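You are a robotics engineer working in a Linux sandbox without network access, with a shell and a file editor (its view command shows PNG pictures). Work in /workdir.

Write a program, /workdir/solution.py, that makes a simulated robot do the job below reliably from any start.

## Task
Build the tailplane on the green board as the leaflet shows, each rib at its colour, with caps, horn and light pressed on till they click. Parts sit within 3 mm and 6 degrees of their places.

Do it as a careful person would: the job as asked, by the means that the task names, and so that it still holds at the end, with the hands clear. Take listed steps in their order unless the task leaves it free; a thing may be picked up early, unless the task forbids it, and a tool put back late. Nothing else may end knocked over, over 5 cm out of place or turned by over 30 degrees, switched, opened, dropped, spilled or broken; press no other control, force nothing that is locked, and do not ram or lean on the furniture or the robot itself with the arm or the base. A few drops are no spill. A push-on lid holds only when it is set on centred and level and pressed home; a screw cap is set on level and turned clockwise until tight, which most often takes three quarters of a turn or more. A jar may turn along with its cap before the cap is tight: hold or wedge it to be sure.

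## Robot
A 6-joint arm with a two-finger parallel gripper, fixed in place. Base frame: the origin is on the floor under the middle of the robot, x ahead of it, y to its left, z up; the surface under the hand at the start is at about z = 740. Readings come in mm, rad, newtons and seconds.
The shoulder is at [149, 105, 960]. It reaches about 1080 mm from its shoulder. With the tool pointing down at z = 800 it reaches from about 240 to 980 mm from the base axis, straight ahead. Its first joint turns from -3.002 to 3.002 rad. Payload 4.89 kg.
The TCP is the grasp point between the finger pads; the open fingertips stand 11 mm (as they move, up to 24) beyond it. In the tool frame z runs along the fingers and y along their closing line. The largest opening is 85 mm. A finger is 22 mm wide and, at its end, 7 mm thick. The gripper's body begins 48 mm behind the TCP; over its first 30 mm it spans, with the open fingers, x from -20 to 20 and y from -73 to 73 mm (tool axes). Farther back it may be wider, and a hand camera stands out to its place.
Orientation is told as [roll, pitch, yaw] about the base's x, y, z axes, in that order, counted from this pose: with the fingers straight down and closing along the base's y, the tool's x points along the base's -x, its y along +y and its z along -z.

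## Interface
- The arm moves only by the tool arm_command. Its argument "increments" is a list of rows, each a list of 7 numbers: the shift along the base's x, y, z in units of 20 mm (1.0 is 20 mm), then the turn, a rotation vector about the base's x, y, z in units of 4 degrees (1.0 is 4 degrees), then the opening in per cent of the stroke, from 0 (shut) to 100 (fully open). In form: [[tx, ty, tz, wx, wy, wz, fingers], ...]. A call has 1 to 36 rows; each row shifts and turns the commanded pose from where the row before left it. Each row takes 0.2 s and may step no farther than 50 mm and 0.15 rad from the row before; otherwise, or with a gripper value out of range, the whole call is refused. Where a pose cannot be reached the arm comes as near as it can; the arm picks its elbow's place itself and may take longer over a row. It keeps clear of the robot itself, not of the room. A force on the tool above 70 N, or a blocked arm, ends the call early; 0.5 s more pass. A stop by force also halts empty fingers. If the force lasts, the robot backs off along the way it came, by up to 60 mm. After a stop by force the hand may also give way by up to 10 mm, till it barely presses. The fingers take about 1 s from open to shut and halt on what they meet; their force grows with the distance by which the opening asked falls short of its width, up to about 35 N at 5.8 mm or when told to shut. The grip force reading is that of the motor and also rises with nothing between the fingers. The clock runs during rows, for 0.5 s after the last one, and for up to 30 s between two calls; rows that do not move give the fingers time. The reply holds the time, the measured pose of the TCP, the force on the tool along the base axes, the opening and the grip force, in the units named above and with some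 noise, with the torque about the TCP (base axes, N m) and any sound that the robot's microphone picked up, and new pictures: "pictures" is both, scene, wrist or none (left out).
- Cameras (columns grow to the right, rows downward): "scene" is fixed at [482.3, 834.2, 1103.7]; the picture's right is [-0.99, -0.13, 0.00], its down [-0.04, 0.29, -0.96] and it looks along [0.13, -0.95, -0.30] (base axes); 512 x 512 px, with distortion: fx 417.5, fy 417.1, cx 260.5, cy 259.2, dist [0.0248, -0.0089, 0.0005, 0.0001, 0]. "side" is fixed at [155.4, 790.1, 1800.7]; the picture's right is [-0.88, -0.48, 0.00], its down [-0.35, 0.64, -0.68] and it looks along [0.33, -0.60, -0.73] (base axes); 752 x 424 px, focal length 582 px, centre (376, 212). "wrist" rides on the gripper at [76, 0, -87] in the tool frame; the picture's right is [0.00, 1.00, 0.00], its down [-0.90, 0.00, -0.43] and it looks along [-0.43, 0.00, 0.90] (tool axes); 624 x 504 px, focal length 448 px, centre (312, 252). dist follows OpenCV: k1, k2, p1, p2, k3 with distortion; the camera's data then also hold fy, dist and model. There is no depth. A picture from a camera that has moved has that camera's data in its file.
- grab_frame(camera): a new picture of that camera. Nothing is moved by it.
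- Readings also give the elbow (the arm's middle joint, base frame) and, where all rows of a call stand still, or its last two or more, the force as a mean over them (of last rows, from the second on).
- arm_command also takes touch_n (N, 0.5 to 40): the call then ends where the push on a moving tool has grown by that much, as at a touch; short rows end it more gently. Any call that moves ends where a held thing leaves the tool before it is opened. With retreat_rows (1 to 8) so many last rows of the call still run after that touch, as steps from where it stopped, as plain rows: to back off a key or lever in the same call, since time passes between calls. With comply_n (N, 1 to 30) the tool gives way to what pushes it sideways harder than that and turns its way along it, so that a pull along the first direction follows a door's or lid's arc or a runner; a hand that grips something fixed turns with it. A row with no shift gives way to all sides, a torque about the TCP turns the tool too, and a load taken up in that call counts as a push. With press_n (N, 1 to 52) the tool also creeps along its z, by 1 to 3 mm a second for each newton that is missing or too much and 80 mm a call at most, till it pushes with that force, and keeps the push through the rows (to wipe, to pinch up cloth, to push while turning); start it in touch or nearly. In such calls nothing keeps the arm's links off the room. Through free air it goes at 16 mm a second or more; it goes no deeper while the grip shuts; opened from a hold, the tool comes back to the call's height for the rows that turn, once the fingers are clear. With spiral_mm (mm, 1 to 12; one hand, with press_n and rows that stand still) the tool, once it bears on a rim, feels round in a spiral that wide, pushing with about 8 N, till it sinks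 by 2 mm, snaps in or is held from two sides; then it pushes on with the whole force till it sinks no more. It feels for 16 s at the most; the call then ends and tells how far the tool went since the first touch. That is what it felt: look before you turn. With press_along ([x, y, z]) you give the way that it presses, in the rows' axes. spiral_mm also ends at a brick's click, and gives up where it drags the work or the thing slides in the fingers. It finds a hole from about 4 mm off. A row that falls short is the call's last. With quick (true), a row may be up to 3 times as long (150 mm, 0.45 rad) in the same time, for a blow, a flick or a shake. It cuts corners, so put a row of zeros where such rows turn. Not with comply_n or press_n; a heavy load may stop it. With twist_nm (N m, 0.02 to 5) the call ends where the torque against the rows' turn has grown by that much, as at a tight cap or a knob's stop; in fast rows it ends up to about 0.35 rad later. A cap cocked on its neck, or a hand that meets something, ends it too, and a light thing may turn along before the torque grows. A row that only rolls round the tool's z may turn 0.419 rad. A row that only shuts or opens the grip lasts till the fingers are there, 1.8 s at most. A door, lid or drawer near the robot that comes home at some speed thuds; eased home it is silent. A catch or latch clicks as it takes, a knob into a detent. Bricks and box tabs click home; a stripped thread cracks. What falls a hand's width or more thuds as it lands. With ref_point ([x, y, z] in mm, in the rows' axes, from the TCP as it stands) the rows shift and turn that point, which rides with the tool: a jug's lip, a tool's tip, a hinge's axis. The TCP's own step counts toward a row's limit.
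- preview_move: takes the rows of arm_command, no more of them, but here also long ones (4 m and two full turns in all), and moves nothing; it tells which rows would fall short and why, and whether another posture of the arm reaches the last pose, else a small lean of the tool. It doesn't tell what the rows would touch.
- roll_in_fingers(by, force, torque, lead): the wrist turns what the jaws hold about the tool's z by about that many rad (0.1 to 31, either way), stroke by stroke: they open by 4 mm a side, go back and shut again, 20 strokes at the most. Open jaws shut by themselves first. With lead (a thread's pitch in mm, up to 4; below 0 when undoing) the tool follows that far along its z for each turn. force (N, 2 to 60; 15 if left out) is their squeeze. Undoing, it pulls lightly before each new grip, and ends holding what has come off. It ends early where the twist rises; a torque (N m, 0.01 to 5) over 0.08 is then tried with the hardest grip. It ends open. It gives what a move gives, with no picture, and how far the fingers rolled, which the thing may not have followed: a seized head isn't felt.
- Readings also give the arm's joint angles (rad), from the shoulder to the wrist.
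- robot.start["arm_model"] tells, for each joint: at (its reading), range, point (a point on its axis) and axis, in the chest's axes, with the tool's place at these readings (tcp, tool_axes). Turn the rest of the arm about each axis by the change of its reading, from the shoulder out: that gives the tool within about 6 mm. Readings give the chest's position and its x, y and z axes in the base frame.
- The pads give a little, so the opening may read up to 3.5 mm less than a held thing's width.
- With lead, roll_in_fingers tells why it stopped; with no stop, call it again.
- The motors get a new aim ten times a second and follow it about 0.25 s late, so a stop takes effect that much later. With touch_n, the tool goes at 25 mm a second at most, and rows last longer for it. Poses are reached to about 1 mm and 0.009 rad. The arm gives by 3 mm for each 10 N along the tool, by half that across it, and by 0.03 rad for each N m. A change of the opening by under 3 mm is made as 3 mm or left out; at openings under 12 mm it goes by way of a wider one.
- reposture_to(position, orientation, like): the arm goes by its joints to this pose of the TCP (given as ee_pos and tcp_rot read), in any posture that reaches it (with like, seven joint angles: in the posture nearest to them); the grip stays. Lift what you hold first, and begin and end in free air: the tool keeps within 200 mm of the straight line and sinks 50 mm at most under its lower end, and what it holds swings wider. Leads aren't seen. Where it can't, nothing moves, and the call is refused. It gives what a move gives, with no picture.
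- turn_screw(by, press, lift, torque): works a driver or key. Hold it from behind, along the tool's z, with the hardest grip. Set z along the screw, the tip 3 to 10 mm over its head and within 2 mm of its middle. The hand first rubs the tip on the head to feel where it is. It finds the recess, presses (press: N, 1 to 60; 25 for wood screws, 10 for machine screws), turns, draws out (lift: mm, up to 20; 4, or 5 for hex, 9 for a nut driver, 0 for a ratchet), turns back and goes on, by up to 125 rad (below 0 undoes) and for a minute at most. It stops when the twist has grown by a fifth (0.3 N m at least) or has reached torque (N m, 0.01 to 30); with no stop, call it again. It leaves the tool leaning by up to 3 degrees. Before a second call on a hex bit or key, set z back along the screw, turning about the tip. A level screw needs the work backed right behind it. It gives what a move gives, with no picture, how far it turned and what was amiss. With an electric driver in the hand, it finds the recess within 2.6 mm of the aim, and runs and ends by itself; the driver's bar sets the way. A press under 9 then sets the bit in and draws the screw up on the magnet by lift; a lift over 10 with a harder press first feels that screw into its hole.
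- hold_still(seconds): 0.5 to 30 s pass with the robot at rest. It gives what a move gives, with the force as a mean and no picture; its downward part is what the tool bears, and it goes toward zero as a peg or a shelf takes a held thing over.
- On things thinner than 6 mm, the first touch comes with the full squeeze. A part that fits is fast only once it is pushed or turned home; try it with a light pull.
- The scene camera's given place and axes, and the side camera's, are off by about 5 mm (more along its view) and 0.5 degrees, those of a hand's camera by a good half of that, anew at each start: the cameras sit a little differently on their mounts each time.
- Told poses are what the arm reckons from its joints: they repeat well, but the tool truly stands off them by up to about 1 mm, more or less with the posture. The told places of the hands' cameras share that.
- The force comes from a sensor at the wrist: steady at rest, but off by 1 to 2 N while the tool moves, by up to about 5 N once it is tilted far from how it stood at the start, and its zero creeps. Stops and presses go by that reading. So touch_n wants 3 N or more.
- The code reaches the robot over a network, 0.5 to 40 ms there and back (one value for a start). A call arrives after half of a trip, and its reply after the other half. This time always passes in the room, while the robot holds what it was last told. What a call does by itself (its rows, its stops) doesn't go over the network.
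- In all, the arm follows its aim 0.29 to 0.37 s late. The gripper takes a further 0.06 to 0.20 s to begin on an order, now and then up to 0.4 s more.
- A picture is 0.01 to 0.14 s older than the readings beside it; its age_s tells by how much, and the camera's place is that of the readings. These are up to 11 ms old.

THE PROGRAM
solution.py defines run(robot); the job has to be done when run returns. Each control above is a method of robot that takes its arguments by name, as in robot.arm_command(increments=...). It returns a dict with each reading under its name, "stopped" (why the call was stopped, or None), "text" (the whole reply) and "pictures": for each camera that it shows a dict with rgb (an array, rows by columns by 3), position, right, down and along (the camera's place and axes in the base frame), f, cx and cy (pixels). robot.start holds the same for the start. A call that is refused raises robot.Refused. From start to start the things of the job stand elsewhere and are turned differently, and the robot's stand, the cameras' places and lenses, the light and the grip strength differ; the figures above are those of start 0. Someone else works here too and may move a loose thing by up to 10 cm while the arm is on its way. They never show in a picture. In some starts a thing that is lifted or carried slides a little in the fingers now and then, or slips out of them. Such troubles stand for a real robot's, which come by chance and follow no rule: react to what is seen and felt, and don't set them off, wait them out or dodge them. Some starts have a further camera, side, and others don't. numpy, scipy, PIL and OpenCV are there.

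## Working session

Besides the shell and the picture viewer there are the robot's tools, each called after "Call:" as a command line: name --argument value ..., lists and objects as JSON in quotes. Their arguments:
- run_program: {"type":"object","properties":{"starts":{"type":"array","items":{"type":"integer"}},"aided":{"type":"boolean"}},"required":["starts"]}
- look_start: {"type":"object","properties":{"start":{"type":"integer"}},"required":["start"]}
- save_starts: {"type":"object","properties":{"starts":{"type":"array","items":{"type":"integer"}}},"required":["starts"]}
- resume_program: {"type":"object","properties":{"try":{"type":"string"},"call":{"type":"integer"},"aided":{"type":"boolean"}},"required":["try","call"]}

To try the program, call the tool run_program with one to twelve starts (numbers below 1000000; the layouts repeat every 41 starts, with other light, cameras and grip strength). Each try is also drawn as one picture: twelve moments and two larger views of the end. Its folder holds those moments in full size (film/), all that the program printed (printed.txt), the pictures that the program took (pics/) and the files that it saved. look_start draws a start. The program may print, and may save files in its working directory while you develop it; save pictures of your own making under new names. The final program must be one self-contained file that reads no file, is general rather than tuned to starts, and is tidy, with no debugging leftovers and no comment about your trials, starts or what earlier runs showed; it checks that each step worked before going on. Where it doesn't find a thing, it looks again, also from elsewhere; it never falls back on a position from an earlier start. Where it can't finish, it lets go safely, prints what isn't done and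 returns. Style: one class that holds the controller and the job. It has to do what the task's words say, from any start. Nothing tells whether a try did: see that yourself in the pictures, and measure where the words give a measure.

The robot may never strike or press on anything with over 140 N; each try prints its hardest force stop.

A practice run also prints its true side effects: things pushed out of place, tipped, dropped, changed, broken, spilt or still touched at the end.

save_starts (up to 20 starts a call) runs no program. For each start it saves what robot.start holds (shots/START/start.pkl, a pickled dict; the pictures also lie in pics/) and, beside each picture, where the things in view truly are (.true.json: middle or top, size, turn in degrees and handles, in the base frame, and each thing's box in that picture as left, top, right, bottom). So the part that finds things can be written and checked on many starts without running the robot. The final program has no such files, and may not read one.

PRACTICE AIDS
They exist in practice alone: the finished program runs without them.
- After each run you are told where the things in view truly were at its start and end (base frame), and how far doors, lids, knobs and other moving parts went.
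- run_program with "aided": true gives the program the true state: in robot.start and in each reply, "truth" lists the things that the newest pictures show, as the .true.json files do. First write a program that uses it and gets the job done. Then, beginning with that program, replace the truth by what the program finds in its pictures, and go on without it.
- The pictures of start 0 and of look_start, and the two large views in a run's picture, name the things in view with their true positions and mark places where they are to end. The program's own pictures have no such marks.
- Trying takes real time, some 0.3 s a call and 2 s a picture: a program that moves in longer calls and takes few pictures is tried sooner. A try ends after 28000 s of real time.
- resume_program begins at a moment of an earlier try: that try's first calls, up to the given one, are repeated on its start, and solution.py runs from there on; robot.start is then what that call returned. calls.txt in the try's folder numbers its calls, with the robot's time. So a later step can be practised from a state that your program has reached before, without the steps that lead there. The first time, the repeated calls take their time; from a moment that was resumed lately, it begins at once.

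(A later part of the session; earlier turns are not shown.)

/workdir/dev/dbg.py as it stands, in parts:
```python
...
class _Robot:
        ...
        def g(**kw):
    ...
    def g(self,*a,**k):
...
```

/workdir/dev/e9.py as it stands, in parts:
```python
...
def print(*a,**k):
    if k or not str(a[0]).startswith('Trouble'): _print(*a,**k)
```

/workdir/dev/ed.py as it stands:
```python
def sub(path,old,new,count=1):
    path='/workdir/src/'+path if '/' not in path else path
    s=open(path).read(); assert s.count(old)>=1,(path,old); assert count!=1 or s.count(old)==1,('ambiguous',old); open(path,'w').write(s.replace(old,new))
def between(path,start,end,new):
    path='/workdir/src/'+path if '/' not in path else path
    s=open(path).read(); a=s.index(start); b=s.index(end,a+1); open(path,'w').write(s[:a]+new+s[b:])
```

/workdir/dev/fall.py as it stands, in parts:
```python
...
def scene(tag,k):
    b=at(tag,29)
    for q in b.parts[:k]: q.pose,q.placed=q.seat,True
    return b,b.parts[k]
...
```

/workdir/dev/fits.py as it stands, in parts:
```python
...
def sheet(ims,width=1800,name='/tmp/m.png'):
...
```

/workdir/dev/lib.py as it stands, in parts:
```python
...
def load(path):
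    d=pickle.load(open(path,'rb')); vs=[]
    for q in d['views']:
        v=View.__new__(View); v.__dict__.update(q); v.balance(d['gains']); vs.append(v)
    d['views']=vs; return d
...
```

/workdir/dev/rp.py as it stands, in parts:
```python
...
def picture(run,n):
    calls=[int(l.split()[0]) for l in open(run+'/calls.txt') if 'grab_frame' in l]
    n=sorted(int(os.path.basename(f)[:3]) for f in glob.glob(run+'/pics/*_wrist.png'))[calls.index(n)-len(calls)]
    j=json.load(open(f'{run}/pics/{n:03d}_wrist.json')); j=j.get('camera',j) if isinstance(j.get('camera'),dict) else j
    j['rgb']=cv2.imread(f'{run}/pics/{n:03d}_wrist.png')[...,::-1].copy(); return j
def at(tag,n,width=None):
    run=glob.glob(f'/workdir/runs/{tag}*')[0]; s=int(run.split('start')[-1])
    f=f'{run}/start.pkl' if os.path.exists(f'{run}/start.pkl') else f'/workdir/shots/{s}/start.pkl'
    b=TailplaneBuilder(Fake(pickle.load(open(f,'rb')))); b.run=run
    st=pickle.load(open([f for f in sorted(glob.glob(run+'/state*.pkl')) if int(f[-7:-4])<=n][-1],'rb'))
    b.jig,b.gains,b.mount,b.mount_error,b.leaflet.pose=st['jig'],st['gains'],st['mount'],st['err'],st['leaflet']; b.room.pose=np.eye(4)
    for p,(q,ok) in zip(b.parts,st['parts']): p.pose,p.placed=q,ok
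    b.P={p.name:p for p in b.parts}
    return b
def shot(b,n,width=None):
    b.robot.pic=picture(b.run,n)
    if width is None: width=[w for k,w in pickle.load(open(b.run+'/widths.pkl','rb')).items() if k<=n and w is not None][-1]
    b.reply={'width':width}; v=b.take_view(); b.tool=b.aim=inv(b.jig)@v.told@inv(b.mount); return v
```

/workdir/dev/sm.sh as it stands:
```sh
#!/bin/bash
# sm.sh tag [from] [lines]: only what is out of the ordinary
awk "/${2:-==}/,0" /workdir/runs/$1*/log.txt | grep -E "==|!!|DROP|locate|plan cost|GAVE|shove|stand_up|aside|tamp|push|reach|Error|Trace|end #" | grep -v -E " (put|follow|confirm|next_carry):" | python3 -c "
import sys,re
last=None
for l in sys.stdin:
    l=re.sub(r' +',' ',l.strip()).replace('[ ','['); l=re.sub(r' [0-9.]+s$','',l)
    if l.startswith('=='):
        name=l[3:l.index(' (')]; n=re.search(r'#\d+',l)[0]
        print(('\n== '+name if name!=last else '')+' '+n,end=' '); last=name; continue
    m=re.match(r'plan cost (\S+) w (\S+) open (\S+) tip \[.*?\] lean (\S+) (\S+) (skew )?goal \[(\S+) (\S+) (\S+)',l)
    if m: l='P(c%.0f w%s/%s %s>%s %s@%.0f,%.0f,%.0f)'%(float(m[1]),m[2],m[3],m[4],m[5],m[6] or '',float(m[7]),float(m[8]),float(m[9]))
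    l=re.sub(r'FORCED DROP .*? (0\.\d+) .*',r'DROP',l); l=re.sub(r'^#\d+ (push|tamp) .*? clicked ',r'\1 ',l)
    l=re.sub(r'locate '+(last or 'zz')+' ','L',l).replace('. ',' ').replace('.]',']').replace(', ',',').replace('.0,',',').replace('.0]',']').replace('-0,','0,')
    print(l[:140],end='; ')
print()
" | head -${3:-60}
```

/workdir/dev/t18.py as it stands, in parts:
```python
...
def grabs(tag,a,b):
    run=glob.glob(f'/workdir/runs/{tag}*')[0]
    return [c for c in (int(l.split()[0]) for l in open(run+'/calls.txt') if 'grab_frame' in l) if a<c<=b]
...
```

```bash
cd /workdir; for s in 13 14 15; do echo "--- $s"; dev/sm.sh 023_start$s 'root block' | cut -c1-1500; done
```

```text
--- 13
#29 locate root block 0.80 [-339 80 5] up [0,0,1] yaw 88; 
== main spar #29 P(c1 w9/23 0>0 @0,35,0); 
== hinge spar #45 P(c1 w9/23 0>0 @0,-35,0); 
== red rib #65 P(c0 w6/20 0>0 @-128,0,6); 
== yellow rib #81 P(c0 w6/20 0>0 @-76,0,6); 
== green rib #95 P(c0 w6/20 0>0 @-26,0,6); 
== blue rib #111 P(c0 w6/20 0>0 @26,0,6); 
== black rib #125 P(c0 w6/20 0>0 @76,0,6); 
== white rib #140 P(c0 w6/20 0>0 @128,0,6); 
== root block #160 P(c9 w20/34 0>0 @-151,0,6); DROP; #175 L0.91 [-313 80 -2] up [0,1,-0] yaw 88;  #175 P(c4 w34/48 0>0 @-271,-14,-2);  #191 P(c17 w34/48 30>60 @-319,-10,44);  #205 P(c25 w20/34 60>30 @-151,0,6); P(c25 w20/34 60>30 @-151,0,6); 
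== tip block #221 P(c16 w51/65 10>10 @151,0,6); DROP; #238 locate root bracket 0.54 [-264 166 2] up [0,0,1] yaw 113; #238 L0.74 [-271 94 12] up [0,-0.14,0.99] yaw 104;  #238 P(c12 w51/65 8>0 @151,0,6); #260 misfit black rib 3.1 [-2 -0.8 2.1 0.1 1.9 0.4] 3 !!; 
== root bracket #260 P(c3 w18/32 10>10 @-341,-22,-12); DROP; #277 L0.81 [-307 -17 2] up [0,0,1] yaw 180;  #277 P(c2 w32/46 0>0 @-102,-35,10); 
== tip bracket #291 P(c4 w32/41 0>0 @102,-35,10); DROP; #308 L0.67 [-69 149 2] up [0,0,1] yaw -29;  #308 P(c8 w32/37 0>0 @102,-35,10); !! #316 take: the fingers missed the tip bracket [0,38.1,38.1]; #325 L0.70 [-157 186 2] up [0,0,1] yaw -31;  #325 P(c2 w32/46 0>0 @102,-35,10); #345 misfit tip bracket 2.7 [-1.1 0.4 2.2 1.7 0.2 0.5] 3 !!; 
== elevator #353 P(c1 w48/62 0>0 @0,-85,16); DROP; #370 L0.67 [335 113 6] up [0,0,1] yaw 67;  #370 P(c1 w48/62 0>0 @0,-85,16); #391 misfit black rib 2.8 [-1.9 -0.7 2.2 -0 2.2 0.2] 3 !!; #391 misfit tip bracket 3.0 [-0.6 0.1 2.5 -0.3 -0.2 -0.2] 3 !!; 
== root cap #391 P(c2 w16/30 0>0 @-102,-85,28); DROP; #408 L0.86 [125 -140 -4] up [0,0,1] yaw -0; #417 L0.92 [125 -140 -4] up [0,0,1] yaw 0;  #417 P(c3 w16/30 0>0 @-102,-85,28); push False; push True; tamp True; 
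== tip cap #441 P(c3 w16/30 0>0 @101,-85,31); DROP; #458 L0.57 [171 -125 -4] up [-0.19,0,-0.98] yaw -165; #467 L0.72 [169 -125 -5] up [0.09,0.01,-1] yaw 55;  #467 P(c4 w16/30 6>1 @-169,-215,3);  #481 P(c15 w16/30 29>50 @-162,-214,-4);  #499 P(c26 w16/30 60>30 @101,-85,31); push False; push True; tamp True; #528 misfit elevator 3.2 [2 -0.6 -1.3 -2.2 -0.1 0.6] 3 !!; 
== front stringer #528 P(c5 w10/24 0>0 @0,35,30); 
== rear stringer #545 P(c13 w10/24 0>0 @0,-35,30); DROP; #563 L0.58 [68 -18 47] up [0,0,1] yaw 159; #572 L0.55 [68 -18 47] up [0,0,1] yaw 159;  #572 P(c5 w10/24 0>0 @0,-35,30); #598 misfit main spar 3.2 [-0.5 -0.7 2.1 -1.9 0.3 0.1] 3 !!; #598 misfit black rib 2.6 [-1.7 -0.4 1.8 0.1 2.2 0.5] 3 !!; #598 misfit elevator 3.2 [2.1 -0.8 -0.8 -2.2 -0.1 0.6] 3 !!; 
== leading edge rod #598 P(c5 w12/26 0>0 @0,84,14); DROP; #615 L0.74 [301 59 -6] up [0,0,1] yaw 119;  #615 P(c5 w12/26 0>0 @0,84,14); #635 misfit elevator 3.4 [2.2 0.2 0.4 -0.8 -0.4 0.7] 3 !!; 
== light #635 P(c1 w18/32 0>3 @178,8,35); push True; 
== horn #659 P(c0 w6/20 0>1 @-49,-87,28); push True; #681 misfit elevator 2.5 [1.7 -0.9 1 -0.3 -0.3 0.4] 3 !!; end #683 cpu 249; 
--- 14
#29 locate root block 0.71 [-330 79 5] up [0,0,1] yaw 84; 
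== main spar #29 P(c1 w9/23 0>0 @0,35,0); 
== hinge spar #45 P(c1 w9/23 0>0 @0,-35,0); 
== red rib #65 P(c0 w6/20 0>0 @-128,0,6); 
== yellow rib #79 P(c0 w6/20 0>0 @-76,0,6); 
== green rib #93 P(c0 w6/20 0>0 @-26,0,6); 
== blue rib #107 P(c0 w6/20 0>0 @26,0,6); 
== black rib #121 P(c0 w6/20 0>0 @76,0,6); 
== white rib #135 P(c0 w6/20 0>0 @128,0,6); 
== root block #155 P(c9 w20/34 0>0 @-151,0,6); DROP; #172 L0.84 [-250 60 5] up [0,0,1] yaw 93;  #172 P(c10 w20/34 0>0 @-151,0,6); 
== tip block #186 P(c17 w51/65 0>0 @151,0,6); DROP; #196 {} tcp [-426.4 100.2 183.8] F [0.1 0.3 0.1] T [-5 2 -1] w 85.1 out of reach,approached as far as the arm can: row 19 (row 19: joint 3 a; #203 L0.03; #221 L0.78 [-358 63 8] up [0,0,1] yaw 66;  #221 P(c13 w51/65 0>0 @151,0,6); 
== root bracket #241 P(c8 w32/46 10>10 @-102,-35,10); DROP; #258 L0.64 [-102 -24 12] up [-0.17,0,-0.99] yaw 91;  #258 !! #258 take: there is no way to grip the root bracket; #258 shove root bracket; #274 L0.61 [-103 -21 10] up [-0.17,0,-0.99] yaw 91;  #274 plan cost PINCH 11.0 w 58 open 72 tip [-35 1 9] lean 6; !! #284 set_aside: the root bracket slipped out of the fingers; #293 L0.60 [-103 -21 10] up [-0.17,0,-0.99] yaw 91;  #293 plan cost PINCH 15.1 w 58 open 63 tip [-35 -2 10] lean 6; set aside; #315 L0.85 [-307 13 -3] up [0,1,0] yaw 7;  #315 P(c26 w32/41 30>60 @-338,-1,-12);  #329 P(c2 w32/46 0>0 @-102,-35,10); P(c2 w32/46 0>0 @-102,-35,10); 
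== tip bracket #348 P(c2 w32/46 0>0 @102,-35,10); DROP; #365 L0.68 [-189 65 14] up [0,0,1] yaw 76;  #365 P(c2 w32/46 0>0 @102,-35,10); 
== elevator #386 P(c5 w48/62 10>10 @0,-85,16); 
== root cap #406 P(c4 w16/30 0>0 @-102,-85,28); DROP; #423 L0.69 [84 -142 -3] up [0.95,-0.02,0.3] yaw 80; #432 L0.63 [84 -143 -2] up [-0.92,0,0.39] yaw -107;  #432 P(c12 w16/30 3>20 @6,-202,-4);  #446 P(c22 w16/30 60>30 @-2,-202,-12);  #462 P(c4 w16/30 0>0 @-102,-85,28); push True; 
== tip cap #478 P(c4 w16/30 0>0 @102,-85,28); DROP; #495 L0.72 [215 -151 -4] up [0.6,0,-0.8] yaw 147; #504 L0.78 [214 -151 -4] up [0.6,0,-0.8] yaw 147;  #504 P(c7 w16/30 33>20 @182,-214,-4);  #519 P(c22 w16/30 60>30 @190,-214,-12); #536 L0.95 [156 -254 -4] up [0,0,1] yaw -0; #545 L0.92 [156 -255 -4] up [0,0,1] yaw -0;  #545 P(c4 w16/30 0>0 @102,-85,28); push False; push True; tamp True; #574 misfit root bracket 2.6 [0.9 -0.4 2.1 1 0.3 0.3] 3 !!; 
== front stringer #574 P(c5 w10/24 0>0 @0,35,30); DROP; #592 L0.69 [122 78 28] up [-0.22,-0.11,0.97] yaw 46;  #592 P(c6 w10/24 14>0 @0,35,30); set aside; #642 L0.76 [-292 -214 -7] up [0,0,1] yaw 1;  #642 P(c5 w10/24 0>0 @0,35,30); set aside; #694 L0.74 [-289 -214 -7] up [0,0,1] yaw 0;  #694 P(c6 w10/24 0>0 @0,35,30); set aside; #750 L0.75 [-289 -213 -7] up [0,0,1] yaw 0;  #750 P(c5 w10/24 0>0 @0,35,30); set aside; #804 L0.72 [-290 -214 -7] up [0,0,1] yaw 0;  #804 P(c5 w10/24 0>0 @0,35,30); set aside; GAVE UP front stringer; 
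== rear stringer #848 P(c5 w10/24 0>0 @0,-35,30); #872 misfit hinge spar 4.6 [-0.3 -0.3 2.3 -0.2 -0.7 -0.3] 3 !!; #872 misfit white rib 3.3 [-1.7 0.1 2.1 0.5 1.1 0.2] 3 !!; 
== leading edge rod #872 P(c12 w12/26 0>0 @0,84,14); DROP; #890 L0.79 [45 206 -6] up [0,0,1] yaw 0;  #890 plan cost PINCH 16.4 w 10 open 15 tip [-42 -0 7] lean 18; !! #898 take: the fingers missed the leading edge rod [0,15.9,15.9]; #905 L0.79 [45 207 -6] up [0,0,1] yaw -0;  #905 plan cost PINCH 18.2 w 10 open 15 tip [40 -0 8] lean 17; !! #913 take: the fingers missed the leading edge rod [0,14.8,14.8]; #920 L0.78 [45 205 -6] up [0,0,1] yaw -0;  #920 plan cost PINCH 14.9 w 10 open 15 tip [2 -0 7] lean 19; !! #928 take: the fingers missed the leading edge rod [0,15.9,15.9]; #935 L0.81 [46 203 -6] up [0,0,1] yaw 0;  #935 P(c29 w12/17 14>10 skew @0,84,14); #956 misfit hinge spar 4.1 [-0.1 -0.4 1.5 -0.6 -0.8 -0.2] 3 !!; #956 misfit elevator 2.5 [1 0.9 1.8 0.9 0.1 0.4] 3 !!; 
== light #956 P(c6 w18/32 10>10 @178,8,36); DROP; #971 L0.85 [430 -30 -3] up [0,0,1] yaw 0; #977 L0.80 [430 -30 -2] up [0,0,1] yaw 0;  #977 P(c5 w18/32 10>10 @178,8,36); push False; push True; tamp True; 
== horn #1016 P(c4 w24/38 2>2 @192,-214,-3);  #1030 P(c21 w24/38 52>50 @202,-214,-3);  #1044 P(c0 w6/20 0>1 @-50,-87,30); push True; #1066 misfit root bracket 2.6 [1 -1.4 1.8 0.6 0.2 0.4] 3 !!; end #1068 cpu 297; 
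--- 15
#29 locate root block 0.63 [-320 70 5] up [0,0,1] yaw 92; 
== main spar #29 P(c1 w9/23 0>0 @0,35,0); 
== hinge spar #43 P(c1 w9/23 0>0 @0,-35,0); 
== red rib #64 P(c0 w6/20 0>0 @-128,0,6); 
== yellow rib #81 P(c0 w6/20 0>0 @-76,0,6); 
== green rib #98 P(c0 w6/20 0>0 @-26,0,6); 
== blue rib #113 P(c0 w6/20 0>0 @26,0,6); 
== black rib #129 P(c0 w6/20 0>0 @76,0,6); 
== white rib #145 P(c0 w6/20 0>0 @128,0,6); 
== root block #165 P(c9 w20/34 0>0 @-151,0,6); DROP; #182 L0.72 [-149 28 27] up [0,-0.59,0.81] yaw 89;  #182 P(c14 w20/34 36>0 @-151,0,6); 
== tip block #198 P(c21 w51/60 50>50 @-302,-50,-12); DROP; #213 L0.62 [-247 2 8] up [0.07,-0.11,-0.99] yaw 86;  #213 P(c13 w51/65 27>60 @-150,-174,44);  #227 P(c12 w51/65 50>40 @-302,-50,-12); P(c12 w51/65 50>40 @-302,-50,-12);  #247 P(c12 w51/65 0>0 @151,0,6); #269 misfit black rib 3.9 [-0.6 -0.8 1.9 1.2 0.7 -0.1] 3 !!; 
== root bracket #269 P(c3 w32/46 0>0 @-102,-35,10); DROP; #285 L0.83 [-423 54 2] up [0,0,1] yaw 11;  #285 P(c2 w32/46 0>0 @-102,-35,10); 
== tip bracket #301 P(c4 w32/46 0>0 @102,-35,10); P(c5 w32/46 0>0 @102,-35,10); DROP; #321 L0.62 [-112 45 18] up [-0.34,0.02,-0.94] yaw 89;  #321 plan cost PINCH 1.9 w 76 open 85 tip [-22 10 22] lean 6; set aside; #343 L0.76 [-3 -194 -3] up [0,1,-0] yaw -11;  #343 P(c26 w32/46 30>60 @154,-163,-12);  #357 P(c2 w32/46 0>0 @102,-35,10); #378 misfit black rib 4.3 [-1.1 -0.8 2.4 1.1 0.7 -0.4] 3 !!; 
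== elevator #378 P(c10 w48/62 20>20 @0,-85,16); DROP; #396 L0.70 [157 -18 49] up [0.05,0.09,0.99] yaw 24;  #396 P(c1 w48/62 6>0 @0,-85,16); #417 misfit black rib 3.8 [-0.9 -0.8 2.2 0.9 0.6 -0.4] 3 !!; 
== root cap #417 P(c1 w16/30 0>1 @-102,-85,30); push False; push True; tamp True; 
== tip cap #439 P(c2 w16/30 0>0 @102,-85,28); DROP; #456 L0.88 [247 -170 -4] up [0,0,1] yaw -0; #465 L0.88 [247 -170 -4] up [0,0,1] yaw -0;  #465 P(c2 w16/30 0>0 @102,-85,28); push True; #490 misfit root bracket 2.5 [0.1 -0.3 2.2 1 0.5 0.3] 3 !!; #490 misfit elevator 3.1 [0.3 1.2 2.1 3 -0.1 0.4] 3 !!; 
== front stringer #490 P(c5 w10/24 0>0 @0,35,30); DROP; #507 L0.61 [149 102 23] up [-0.2,0.03,0.98] yaw 52;  #507 P(c8 w10/24 3>10 @0,35,30); set aside; #559 L0.78 [-278 -213 -6] up [0,0,1] yaw -1;  #559 P(c5 w10/24 0>0 @0,35,30); set aside; #611 L0.80 [-278 -215 -6] up [0,0,1] yaw 0;  #611 P(c5 w10/24 0>0 @0,35,30); set aside; #662 L0.82 [-278 -214 -6] up [0,0,1] yaw 0;  #662 P(c5 w10/24 0>0 @0,35,30); set aside; #719 L0.86 [-278 -214 -6] up [0,0,1] yaw -0;  #719 P(c5 w10/24 0>0 @0,35,30); set aside; GAVE UP front stringer; 
== rear stringer #762 P(c5 w10/24 0>0 @0,-35,30); DROP; #777 L0.70 [291 -28 -7] up [0,0,1] yaw 90;  #777 P(c5 w10/24 0>0 @0,-35,30); 
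== leading edge rod #804 P(c12 w12/26 0>0 @0,84,14); DROP; #819 L0.85 [275 3 -6] up [0,0,1] yaw 68;  #819 P(c4 w12/26 0>0 @0,84,14); 
== light #839 P(c1 w18/32 0>0 @178,8,36); DROP; #856 L0.60 [263 -8 -3] up [1,0,-0] yaw 64; #865 L0.61 [264 -8 -3] up [1,0,0] yaw -139;  #865 P(c0 w18/32 0>0 @226,-224,-3);  #879 P(c19 w18/32 50>40 @226,-214,-12);  #895 P(c1 w18/32 0>0 @178,8,36); push True; 
== horn #920 P(c0 w6/20 0>0 @-51,-87,28); push False; push True; tamp True; #948 misfit tip bracket 3.3 [-0.5 0.9 2.9 -0.1 -0.5 -0.3] 3 !!; end #950 cpu 242; 
```

```bash
cd /workdir; awk '/== front stringer/{c++} c==3' runs/023_start14/log.txt | cut -c1-170 | head -60
```

```text
== front stringer (after #642, t=1448)
   plan cost 5.0 w 10 open 24 tip [95.   0.   2.5] lean 0 0  goal [  0.  35.  30.   0.   0. 180.] 0.2s
   #644 confirm sup 0.42 col 1.00 [-1.1 -0.2  0.   0.  -0.  -0.4]
   #649 took w 10.7
   #651 gauge sup 0.38 col 1.00 [ 0.7  0.3  0.   0.  -0.   0.4] +- [0.3 0.1 0.5 0.5 0.3 0.2] w 10.7 0.2s
   offset board sup 0.80 col 1.00 [ 0.1  0.   0.1  0.   0.  -0.1]
      #654 {'touch_n': 9} tcp [-94.4  35.1  64.1] F [ 0.7 -0.4  1.3] T [-5.  8. -8.] w 10.7 stopped in row 5: touch 
      #655 {} tcp [-94.5  35.1  64. ] F [ 0.7 -1.2  4.2] T [ -1.   8. -10.] w 10.7  
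      #656 {} tcp [-94.4  35.3  63.9] F [ 0.4 -1.6  8.2] T [ -4.   6. -14.] w 10.7  
      #657 {} tcp [-94.3  35.7  63.8] F [ 0.1 -2.3 11.8] T [ -6.   9. -18.] w 10.7  
      #658 {} tcp [-94.2  35.6  63.7] F [ 0.2 -1.4 15. ] T [  1.  10. -15.] w 10.7  
   lower drop 0 short 7.0 off [ 0.4  0.1  7.3  0.6 -0.2 -0.6]
   #660 gauge sup 0.40 col 1.00 [-0.1  0.2 -0.   0.   0.   0.2] +- [0.2 0.1 0.5 0.5 0.3 0.2] w 10.7 0.2s
   offset board sup 0.78 col 1.00 [ 0.2  0.   0.1  0.   0.  -0.1]
      #663 {'touch_n': 9} tcp [-94.5  35.3  64.5] F [ 0.8 -0.7  1.3] T [ 4. 11. -4.] w 10.7 stopped in row 6: touch 
      #664 {} tcp [-94.5  35.4  64.3] F [ 0.2 -1.1  4.5] T [ 2.  7. -6.] w 10.7  
      #665 {} tcp [-94.4  35.7  64.1] F [-0.  -1.5  8. ] T [ -1.  12. -12.] w 10.7  
      #666 {} tcp [-94.1  35.6  63.9] F [-0.6 -1.4 11.2] T [  3.  23. -12.] w 10.7  
      #667 {} tcp [-94.1  36.   63.8] F [-0.1 -3.7 15.7] T [ -3.  24. -14.] w 11.1  
      #668 {} tcp [-94.1  35.8  63.7] F [ 0.7 -1.  14.8] T [  2.  27. -14.] w 11.1  
   lower drop 0 short 7.1 off [ 0.6  0.9  7.5  0.8 -0.2 -0.4]
   #670 gauge sup 0.38 col 1.00 [-0.3 -0.  -0.  -0.   0.  -0. ] +- [0.2 0.1 0.5 0.5 0.3 0.2] w 10.7 0.1s
   offset board sup 0.77 col 1.00 [ 0.6  0.   0.1  0.   0.  -0. ]
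      #674 {'touch_n': 9} tcp [-94.1  34.9  64.1] F [ 0.5 -0.8  1.7] T [ -1.   5. -12.] w 10.7 stopped in row 5: touch 
      #675 {} tcp [-94.2  34.9  64. ] F [ 0.4 -1.1  4.5] T [  0.   5. -12.] w 10.7  
      #676 {} tcp [-94.1  35.1  63.8] F [ 0.1 -1.8  8.4] T [ -1.   6. -15.] w 10.7  
      #677 {} tcp [-94.3  35.2  63.7] F [ 1.4 -1.6 11.8] T [  1.   5. -16.] w 10.7  
      #678 {} tcp [-94.2  35.1  63.6] F [ 0.3 -1.  15.3] T [  1.  11. -17.] w 11.1  
   lower drop 0 short 7.0 off [ 0.3  0.1  7.1  0.5 -0.1 -0.4]
   !! #678 put: the front stringer does not go in 
      #682 {'touch_n': 4} tcp [-194.5 -214.2   14.6] F [ 0.3 -0.2  0.8] T [ 2.  3. -1.] w 10.7 stopped in row 10: touch 
   set aside
   find_again front stringer [-289.6 -214.3   -7. ]
   #694 locate front stringer    0.74 [-289. -214.   -7.] up [0.0, 0.0, 1.0] yaw 0 1s
```

```bash
cd /workdir; awk '/== front stringer/{c++} c==2' runs/023_start15/log.txt | grep -E "plan|confirm|gauge|offset|lower|took|touch" | cut -c1-170 | head -30; ls runs/023_start15/fits | grep string
```

```text
   plan cost 8.0 w 10 open 24 tip [-105.    0.    4.] lean 3 10  goal [ 0. 35. 30.  0.  0.  0.] 0.3s
   #509 confirm sup 0.41 col 1.00 [ 0.9 -0.3  0.   0.   0.  -0.3]
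   #514 took w 11.3
   #516 gauge sup 0.50 col 1.00 [-0.3 -0.1 -0.6 -0.  -0.8 -0.1] +- [0.7 0.2 1.9 0.7 1.6 0.2] w 11.3 0.2s
   offset board sup 0.71 col 1.00 [ 0.5  0.5  0.1  0.   0.  -0. ]
      #519 {'touch_n': 9} tcp [-109.1   36.1   65.5] F [ 0.4 -0.8  0.3] T [9. 8. 1.] w 10.9 stopped in row 6: touch 
   lower drop 0 short 7.0 off [ 0.2  1.5  8.2  0.4 -0.6 -0.1]
   #526 gauge sup 0.51 col 1.00 [ 0.4 -0.3 -0.1  0.  -0.9  0.1] +- [0.7 0.2 1.8 0.7 1.7 0.2] w 10.9 0.2s
   offset board sup 0.76 col 1.00 [-0.1  0.3  0.1  0.   0.  -0. ]
      #530 {'touch_n': 9} tcp [-109.5   36.2   65.4] F [ 0.5 -1.3  0.9] T [18.  5. -2.] w 10.9 stopped in row 6: touch 
   lower drop 0 short 6.9 off [ 0.   1.   8.2  0.6 -0.7 -0.3]
   #536 gauge sup 0.52 col 1.00 [ 0.3 -0.1 -1.  -0.  -0.8 -0.1] +- [0.7 0.2 1.7 0.7 1.5 0.2] w 10.9 0.2s
   offset board sup 0.70 col 1.00 [0.3 0.5 0.2 0.  0.  0. ]
      #539 {'touch_n': 9} tcp [-107.5   36.2   65.4] F [ 0.2 -0.9  0.8] T [ 9.  4. -3.] w 10.9 stopped in row 6: touch 
   lower drop 0 short 8.1 off [ 0.7  0.9  9.2  0.6 -0.6 -0.4]
      #547 {'touch_n': 4} tcp [-168.8 -214.    16.3] F [ 0.6 -0.6  0.1] T [15.  9. -3.] w 10.9 stopped in row 10: touch 
492_confirm_front_stringer.jpg
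509_confirm_front_stringer.jpg
516_gauge_front_stringer.jpg
526_gauge_front_stringer.jpg
536_gauge_front_stringer.jpg
561_confirm_front_stringer.jpg
568_gauge_front_stringer.jpg
577_gauge_front_stringer.jpg
587_gauge_front_stringer.jpg
613_confirm_front_stringer.jpg
620_gauge_front_stringer.jpg
629_gauge_front_stringer.jpg
638_gauge_front_stringer.jpg
664_confirm_front_stringer.jpg
671_gauge_front_stringer.jpg
681_gauge_front_stringer.jpg
693_gauge_front_stringer.jpg
721_confirm_front_stringer.jpg
728_gauge_front_stringer.jpg
739_gauge_front_stringer.jpg
748_gauge_front_stringer.jpg
764_confirm_rear_stringer.jpg
779_confirm_rear_stringer.jpg
788_gauge_rear_stringer.jpg
```

```bash
cd /workdir/dev; cat t18.py | head -30; grep -E "misfit" ../runs/023_start14/log.txt | tail -42 | cut -c1-100 | grep -E "#574|#872"; grep -E "misfit" ../runs/023_start15/log.txt | grep -E "#490|#804" | cut -c1-100
```

```text
from rp import *
import sys
def grabs(tag,a,b):
    run=glob.glob(f'/workdir/runs/{tag}*')[0]
    return [c for c in (int(l.split()[0]) for l in open(run+'/calls.txt') if 'grab_frame' in l) if a<c<=b]
def crop(v,p,r=110,z=1.8):
    c=np.clip(v.project(np.array([p],float))[0].astype(int),r,np.array(v.size[::-1])-r)
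    im=np.clip(255*(v.rgb[...,::-1]/255.)**0.77,0,255).astype(np.uint8)[c[1]-r:c[1]+r,c[0]-r:c[0]+r]
    return cv2.resize(im,None,fx=z,fy=z,interpolation=cv2.INTER_CUBIC)[::-1,::-1]
if __name__=='__main__':
    ims=[]
    for tag,a,e,p in (('016_start2',191,200,(-265,-120,10)),('016_start0',212,221,(-100,-70,20))):
        b=at(tag,a+1); ims+=[crop(shot(b,c),p) for c in grabs(tag,a,e)]
    sheet(ims,1600)
   #574 misfit red rib          1.5 [-0.8 -0.2  0.5  0.5  1.4  0.1] 3 
   #574 misfit white rib        1.9 [-0.4 -0.   0.1  0.   0.1  1. ] 3 
   #574 misfit root bracket     2.6 [ 0.9 -0.4  2.1  1.   0.3  0.3] 3 !!
   #574 misfit elevator         2.3 [1.  1.2 1.9 4.1 0.2 0.2] 3 
   #872 misfit hinge spar       4.6 [-0.3 -0.3  2.3 -0.2 -0.7 -0.3] 3 !!
   #872 misfit white rib        3.3 [-1.7  0.1  2.1  0.5  1.1  0.2] 3 !!
   #872 misfit rear stringer    1.3 [0. 0. 0. 0. 0. 0.] 3 
   #490 misfit root bracket     2.5 [ 0.1 -0.3  2.2  1.   0.5  0.3] 3 !!
   #490 misfit elevator         3.1 [ 0.3  1.2  2.1  3.  -0.1  0.4] 3 !!
   #804 misfit main spar        1.8 [ 0.6 -0.4  0.2  0.6 -0.   0.4] 3 
   #804 misfit rear stringer    1.1 [0. 0. 0. 0. 0. 0.] 3 
```

```bash
cd /workdir/dev; cat > t21.py <<'EOF'
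from t18 import *
ims=[]
for tag,ns in (('023_start14',(651,872)),('023_start15',(568,804))):
    for n in ns:
        b=at(tag,n); g=grabs(tag,0,n)
        for c in (g[-1:] if n in(651,568) else g[-2:-1]):
            v=shot(b,c); im=np.clip(255*(v.rgb[...,::-1]/255.)**0.77,0,255).astype(np.uint8)[::-1,::-1]
            ims.append(cv2.resize(im,None,fx=1.3,fy=1.3,interpolation=cv2.INTER_CUBIC))
sheet(ims,1700)
EOF
python t21.py
```

```text
(no output)
```

View /tmp/m.png

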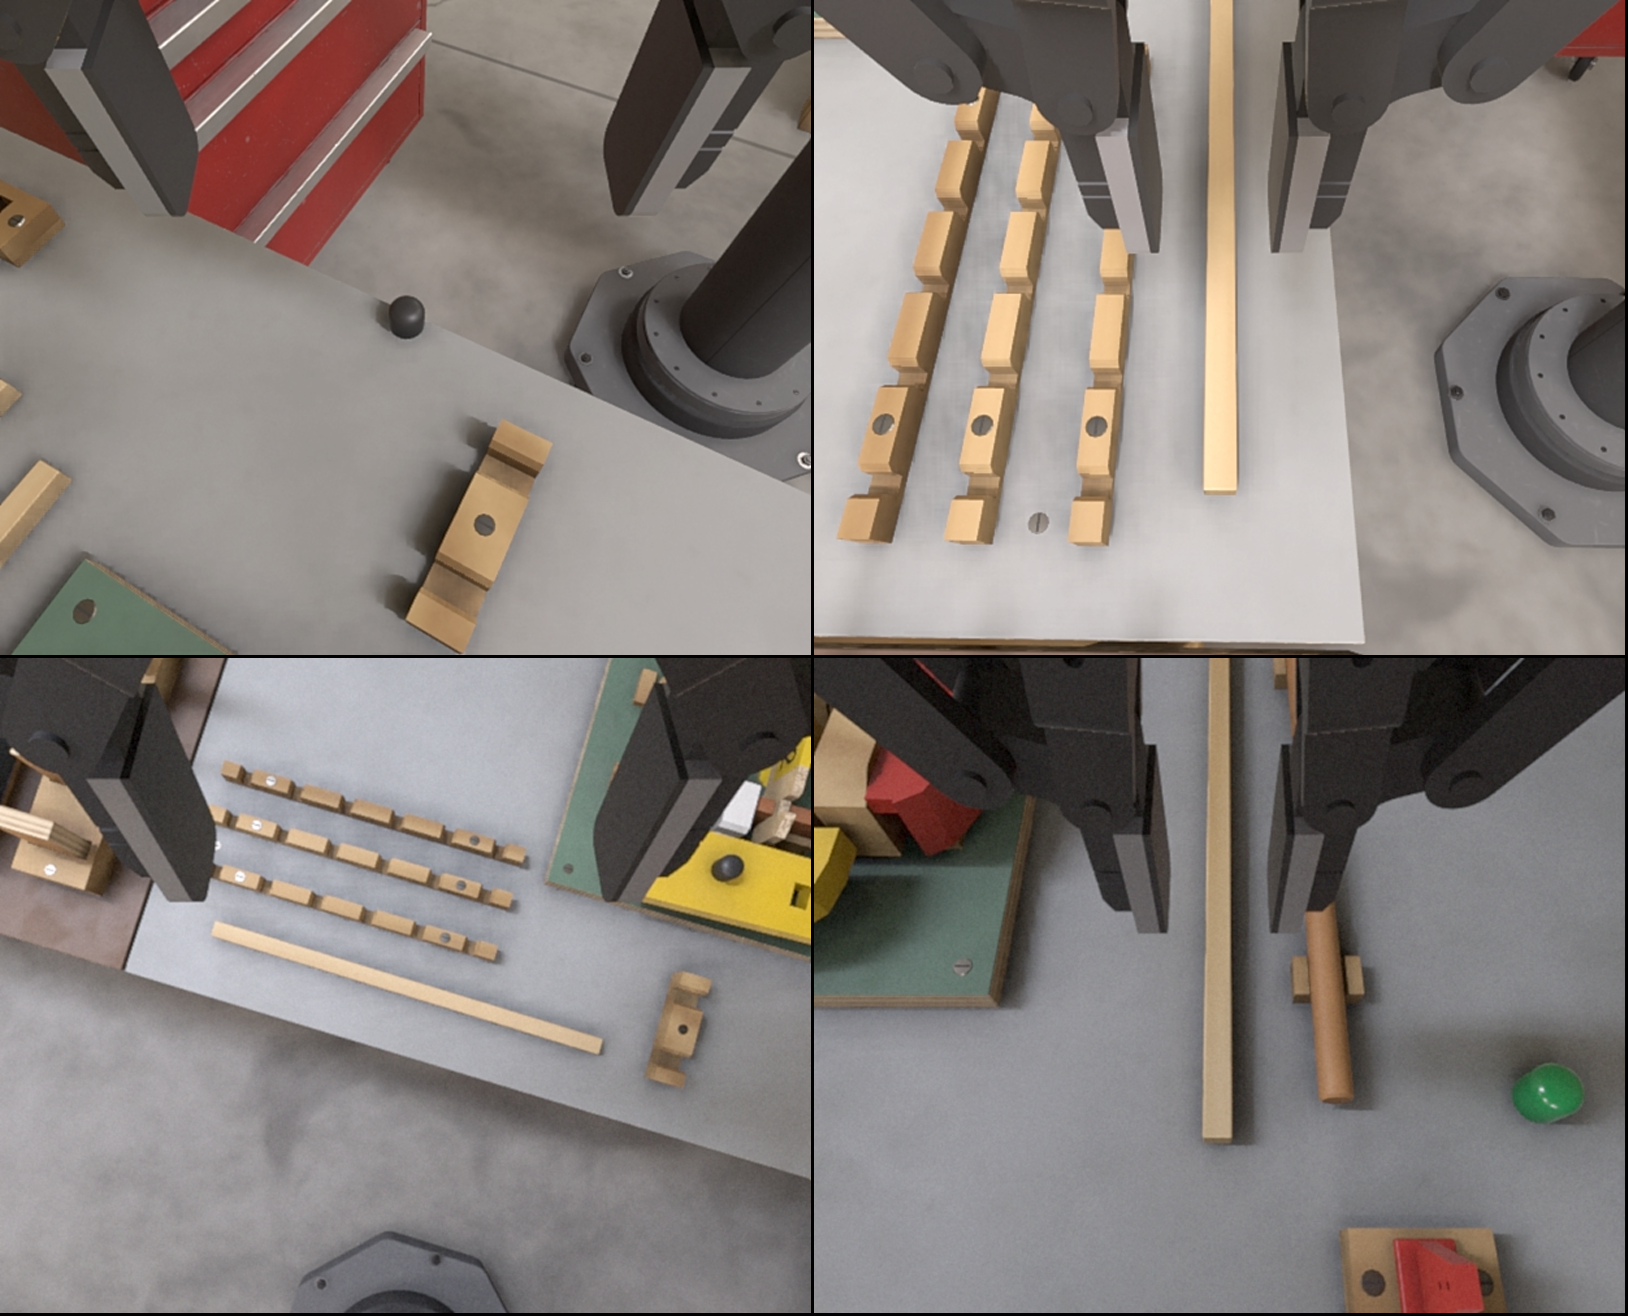

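```bash
cd /workdir/runs/023_start14; ls pics | grep wrist.png | wc -l; grep -c grab_frame calls.txt; ls pics | grep wrist.png | sed -n '1,4p;$p'; sed -n '648,654p' calls.txt | cut -c1-150; tail -3 calls.txt | cut -c1-200
```

```text
229
228
000_wrist.png
004_wrist.png
006_wrist.png
009_wrist.png
999_wrist.png
648 1459.2 s arm_command
649 1460.4 s arm_command
650 1468.6 s arm_command
651 1468.6 s grab_frame
652 1469.8 s arm_command
653 1470.8 s arm_command
654 1472.4 s arm_command
1066 2204.8 s grab_frame
1067 2210.1 s arm_command
1068 2210.9 s arm_command
```

```bash
cd /workdir/dev; python - <<'EOF'
from ed import *
sub('/workdir/dev/rp.py',"int(os.path.basename(f)[:3])","int(os.path.basename(f).split('_')[0])")
sub('/workdir/dev/rp.py',"""[f for f in sorted(glob.glob(run+'/state*.pkl')) if int(f[-7:-4])<=n][-1]""","""max((int(f.split('state')[-1][:-4]),f) for f in glob.glob(run+'/state*.pkl') if int(f.split('state')[-1][:-4])<=n)[1]""")
EOF
ls ../runs/023_start15/pics | grep -c wrist.png; grep -c grab_frame ../runs/023_start15/calls.txt; ls ../runs/023_start15/pics | grep wrist.png | sort -n | awk 'NR<5||NR>150' | tr '\n' ' '; grep grab_frame ../runs/023_start15/calls.txt | awk 'NR<4||NR>149{printf $1" "}'
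```

```text
186
185
000_wrist.png 004_wrist.png 006_wrist.png 009_wrist.png 834_wrist.png 836_wrist.png 838_wrist.png 847_wrist.png 859_wrist.png 861_wrist.png 863_wrist.png 865_wrist.png 875_wrist.png 877_wrist.png 879_wrist.png 881_wrist.png 888_wrist.png 895_wrist.png 897_wrist.png 899_wrist.png 901_wrist.png 911_wrist.png 913_wrist.png 915_wrist.png 917_wrist.png 920_wrist.png 922_wrist.png 924_wrist.png 926_wrist.png 928_wrist.png 935_wrist.png 943_wrist.png 951_wrist.png 959_wrist.png 966_wrist.png 984_wrist.png 991_wrist.png 1007_wrist.png 1009_wrist.png 1011_wrist.png 3 5 7 775 777 779 788 800 802 804 806 815 817 819 821 828 835 837 839 841 850 852 854 856 859 861 863 865 867 874 881 889 897 904 922 929 944 946 948 
```

```bash
cd /workdir/dev; python t21.py
```

```text
(no output)
```

View /tmp/m.png

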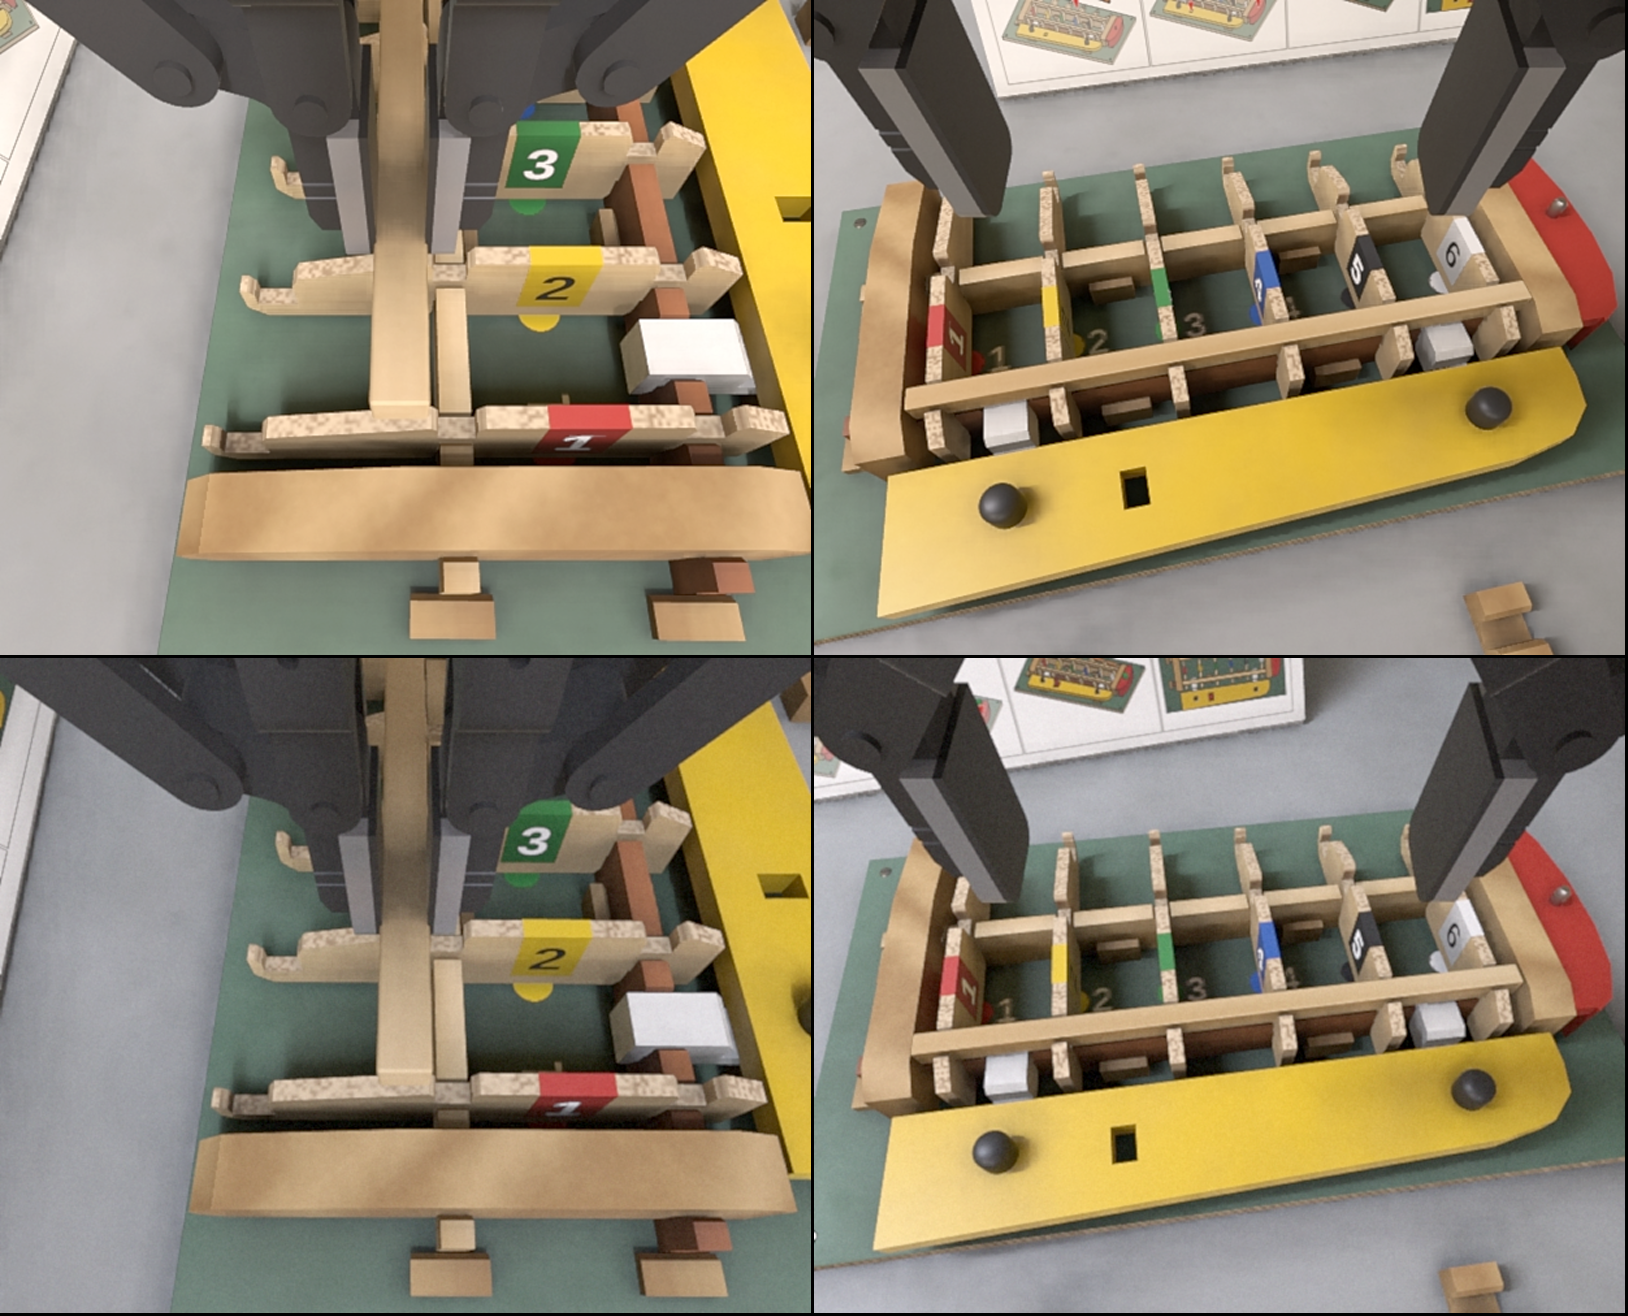

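```bash
cd /workdir; for f in runs/01[4-9]*/log.txt runs/02*/log.txt; do awk -v f=$(basename $(dirname $f)) '/^==/{n=$2" "$3} /took w/&&n~/stringer/{printf "%s %s w%s ", f, n, $4} /gauge sup/&&n~/stringer/{printf "g%s ", $4} /lower drop/&&n~/stringer/{printf "short %s; ", $5} /set aside|FORCED|!!/&&n~/stringer/{e=1} /^==/&&p{print ""} {p=(n~/stringer/)}' $f; done | grep -v '^$' | cut -c1-140; grep -n -B2 -A14 "^def rib_shape" src/b_shapes.py; grep -n -A8 "^def notch" src/b_shapes.py; python - <<'EOF'
import json,glob
j=json.load(open(glob.glob('/workdir/shots/14/pics/*scene.true.json')[0]))
for t in (j if isinstance(j,list) else j.get('things',j)):
    if 'stringer' in str(t) or 'rod' in str(t): print(t)
EOF
```

```text
014_start2 front stringer w9.9 g0.65 short -0.4; 
014_start2 rear stringer w9.9 g0.70 short -0.2; 
015_start10 front stringer w9.9 
015_start10 rear stringer w9.9 
015_start4 front stringer w9.9 
015_start4 rear stringer w9.9 
015_start9 front stringer w9.9 
015_start9 rear stringer w9.9 016_start4 front stringer w9.9 g0.57 short 0.1; 
016_start4 rear stringer w9.9 g0.69 short 0.7; 
020_start7 front stringer w10.1 
020_start7 front stringer w10.1 g0.70 short 2.0; g0.71 short 2.1; 
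020_start7 rear stringer w10.1 
020_start7 rear stringer w10.1 g0.60 short 0.9; 
023_start13 front stringer w9.9 g0.68 short 1.7; 
023_start13 rear stringer w9.9 
023_start13 rear stringer w9.9 g0.49 short 1.3; 
023_start14 front stringer w10.0 
023_start14 front stringer w10.7 g0.32 short 5.9; g0.34 short 5.9; g0.34 short 6.0; 
023_start14 front stringer w10.7 g0.38 short 7.0; g0.40 short 7.1; g0.38 short 7.0; 
023_start14 front stringer w10.7 g0.39 short 6.8; g0.39 short 6.8; g0.37 short 6.8; 
023_start14 front stringer w10.7 g0.43 short 8.3; g0.37 short 8.1; g0.40 short 8.1; 
023_start14 front stringer w10.7 g0.43 short 7.0; g0.42 short 7.1; g0.43 short 7.4; 
023_start14 rear stringer w10.0 g0.82 short 1.0; 
023_start15 front stringer w10.1 
023_start15 front stringer w11.3 g0.50 short 7.0; g0.51 short 6.9; g0.52 short 8.1; 
023_start15 front stringer w10.9 g0.32 short 7.3; g0.33 short 7.2; g0.36 short 7.0; 
023_start15 front stringer w10.9 g0.38 short 7.4; g0.36 short 7.6; g0.35 short 7.3; 
023_start15 front stringer w10.9 g0.35 short 7.8; g0.36 short 7.5; g0.38 short 7.8; 
023_start15 front stringer w10.9 g0.35 short 7.5; g0.36 short 7.5; g0.33 short 7.8; 
023_start15 rear stringer w10.1 
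023_start15 rear stringer w10.1 g0.78 short 1.5; 
133-
134-
135:def rib_shape(nose, colour):
136-    colour = colour.replace("black", "ink")
137-    top = [(-56, 28)] + notch(-SPAR_Y, 10.8, 34, 24) + notch(SPAR_Y, 10.8, 34, 24)
138-    top += [(nose + dx, z) for dx, z in ((-9, 24), (-6.5, 20), (-6.5, 8), (6.5, 8), (6.5, 14),
139-                                         (8.5, 17), (11.5, 17), (11.5, 6), (5.5, 0))]
140-    shape = Shape().prism(UNDERSIDE + top[::-1], 1, -3, 3, "wood")
141-    shape.mark(oblong((-11, 11), (-3, 3)), 2, 34, 1, colour)
142-    for side in (-1, 1):
143-        shape.mark(oblong((-11, 11), (6, 34)), 1, 3 * side, side, colour)
144-    return shape.done()
145-
146-
147-def block_shape(nose):
148-    top = [(nose - 6, 0), (nose, 8), (nose, 17), (nose - 9, 26), (50, 34), (-42, 34), (-56, 28)]
149-    return Shape().prism(UNDERSIDE + top, 1, -10, 10, "wood")
109:def notch(centre, width, mouth, floor):
110-    """The corners of a chamfered notch, from left to right."""
111-    half, chamfer = width / 2, mouth + 3 * np.sign(floor - mouth)
112-    left = [(centre - half - 2, mouth), (centre - half, chamfer), (centre - half, floor)]
113-    return left + [(2 * centre - x, z) for x, z in left[::-1]]
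114-
115-
116-BENCH_X, BENCH_Y, BENCH_Z = (-470.0, 700.0), (-262.0, 440.0), -12.0
117-BOARD_HALF, SPAR_Y = (205.0, 115.0), 35.0
{'name': 'stringer', 'centre': [812.0, -389.0, 745.0], 'size': [280.0, 10.0, 11.0], 'yaw': 0.0, 'tilt': 0, 'foot_top_z': [740.0, 751.0], 'box': [253, 250, 353, 273]}
{'name': 'stringer', 'centre': [795.0, -436.0, 745.0], 'size': [280.0, 10.0, 11.0], 'yaw': -1.0, 'tilt': 0, 'foot_top_z': [740.0, 751.0], 'box': [270, 247, 368, 271]}
{'name': 'leading edge rod', 'centre': [790.0, -481.0, 750.0], 'size': [278.0, 12.0, 12.0], 'yaw': 0.0, 'tilt': 11, 'foot_top_z': [743.0, 757.0], 'box': [282, 242, 379, 264]}
```

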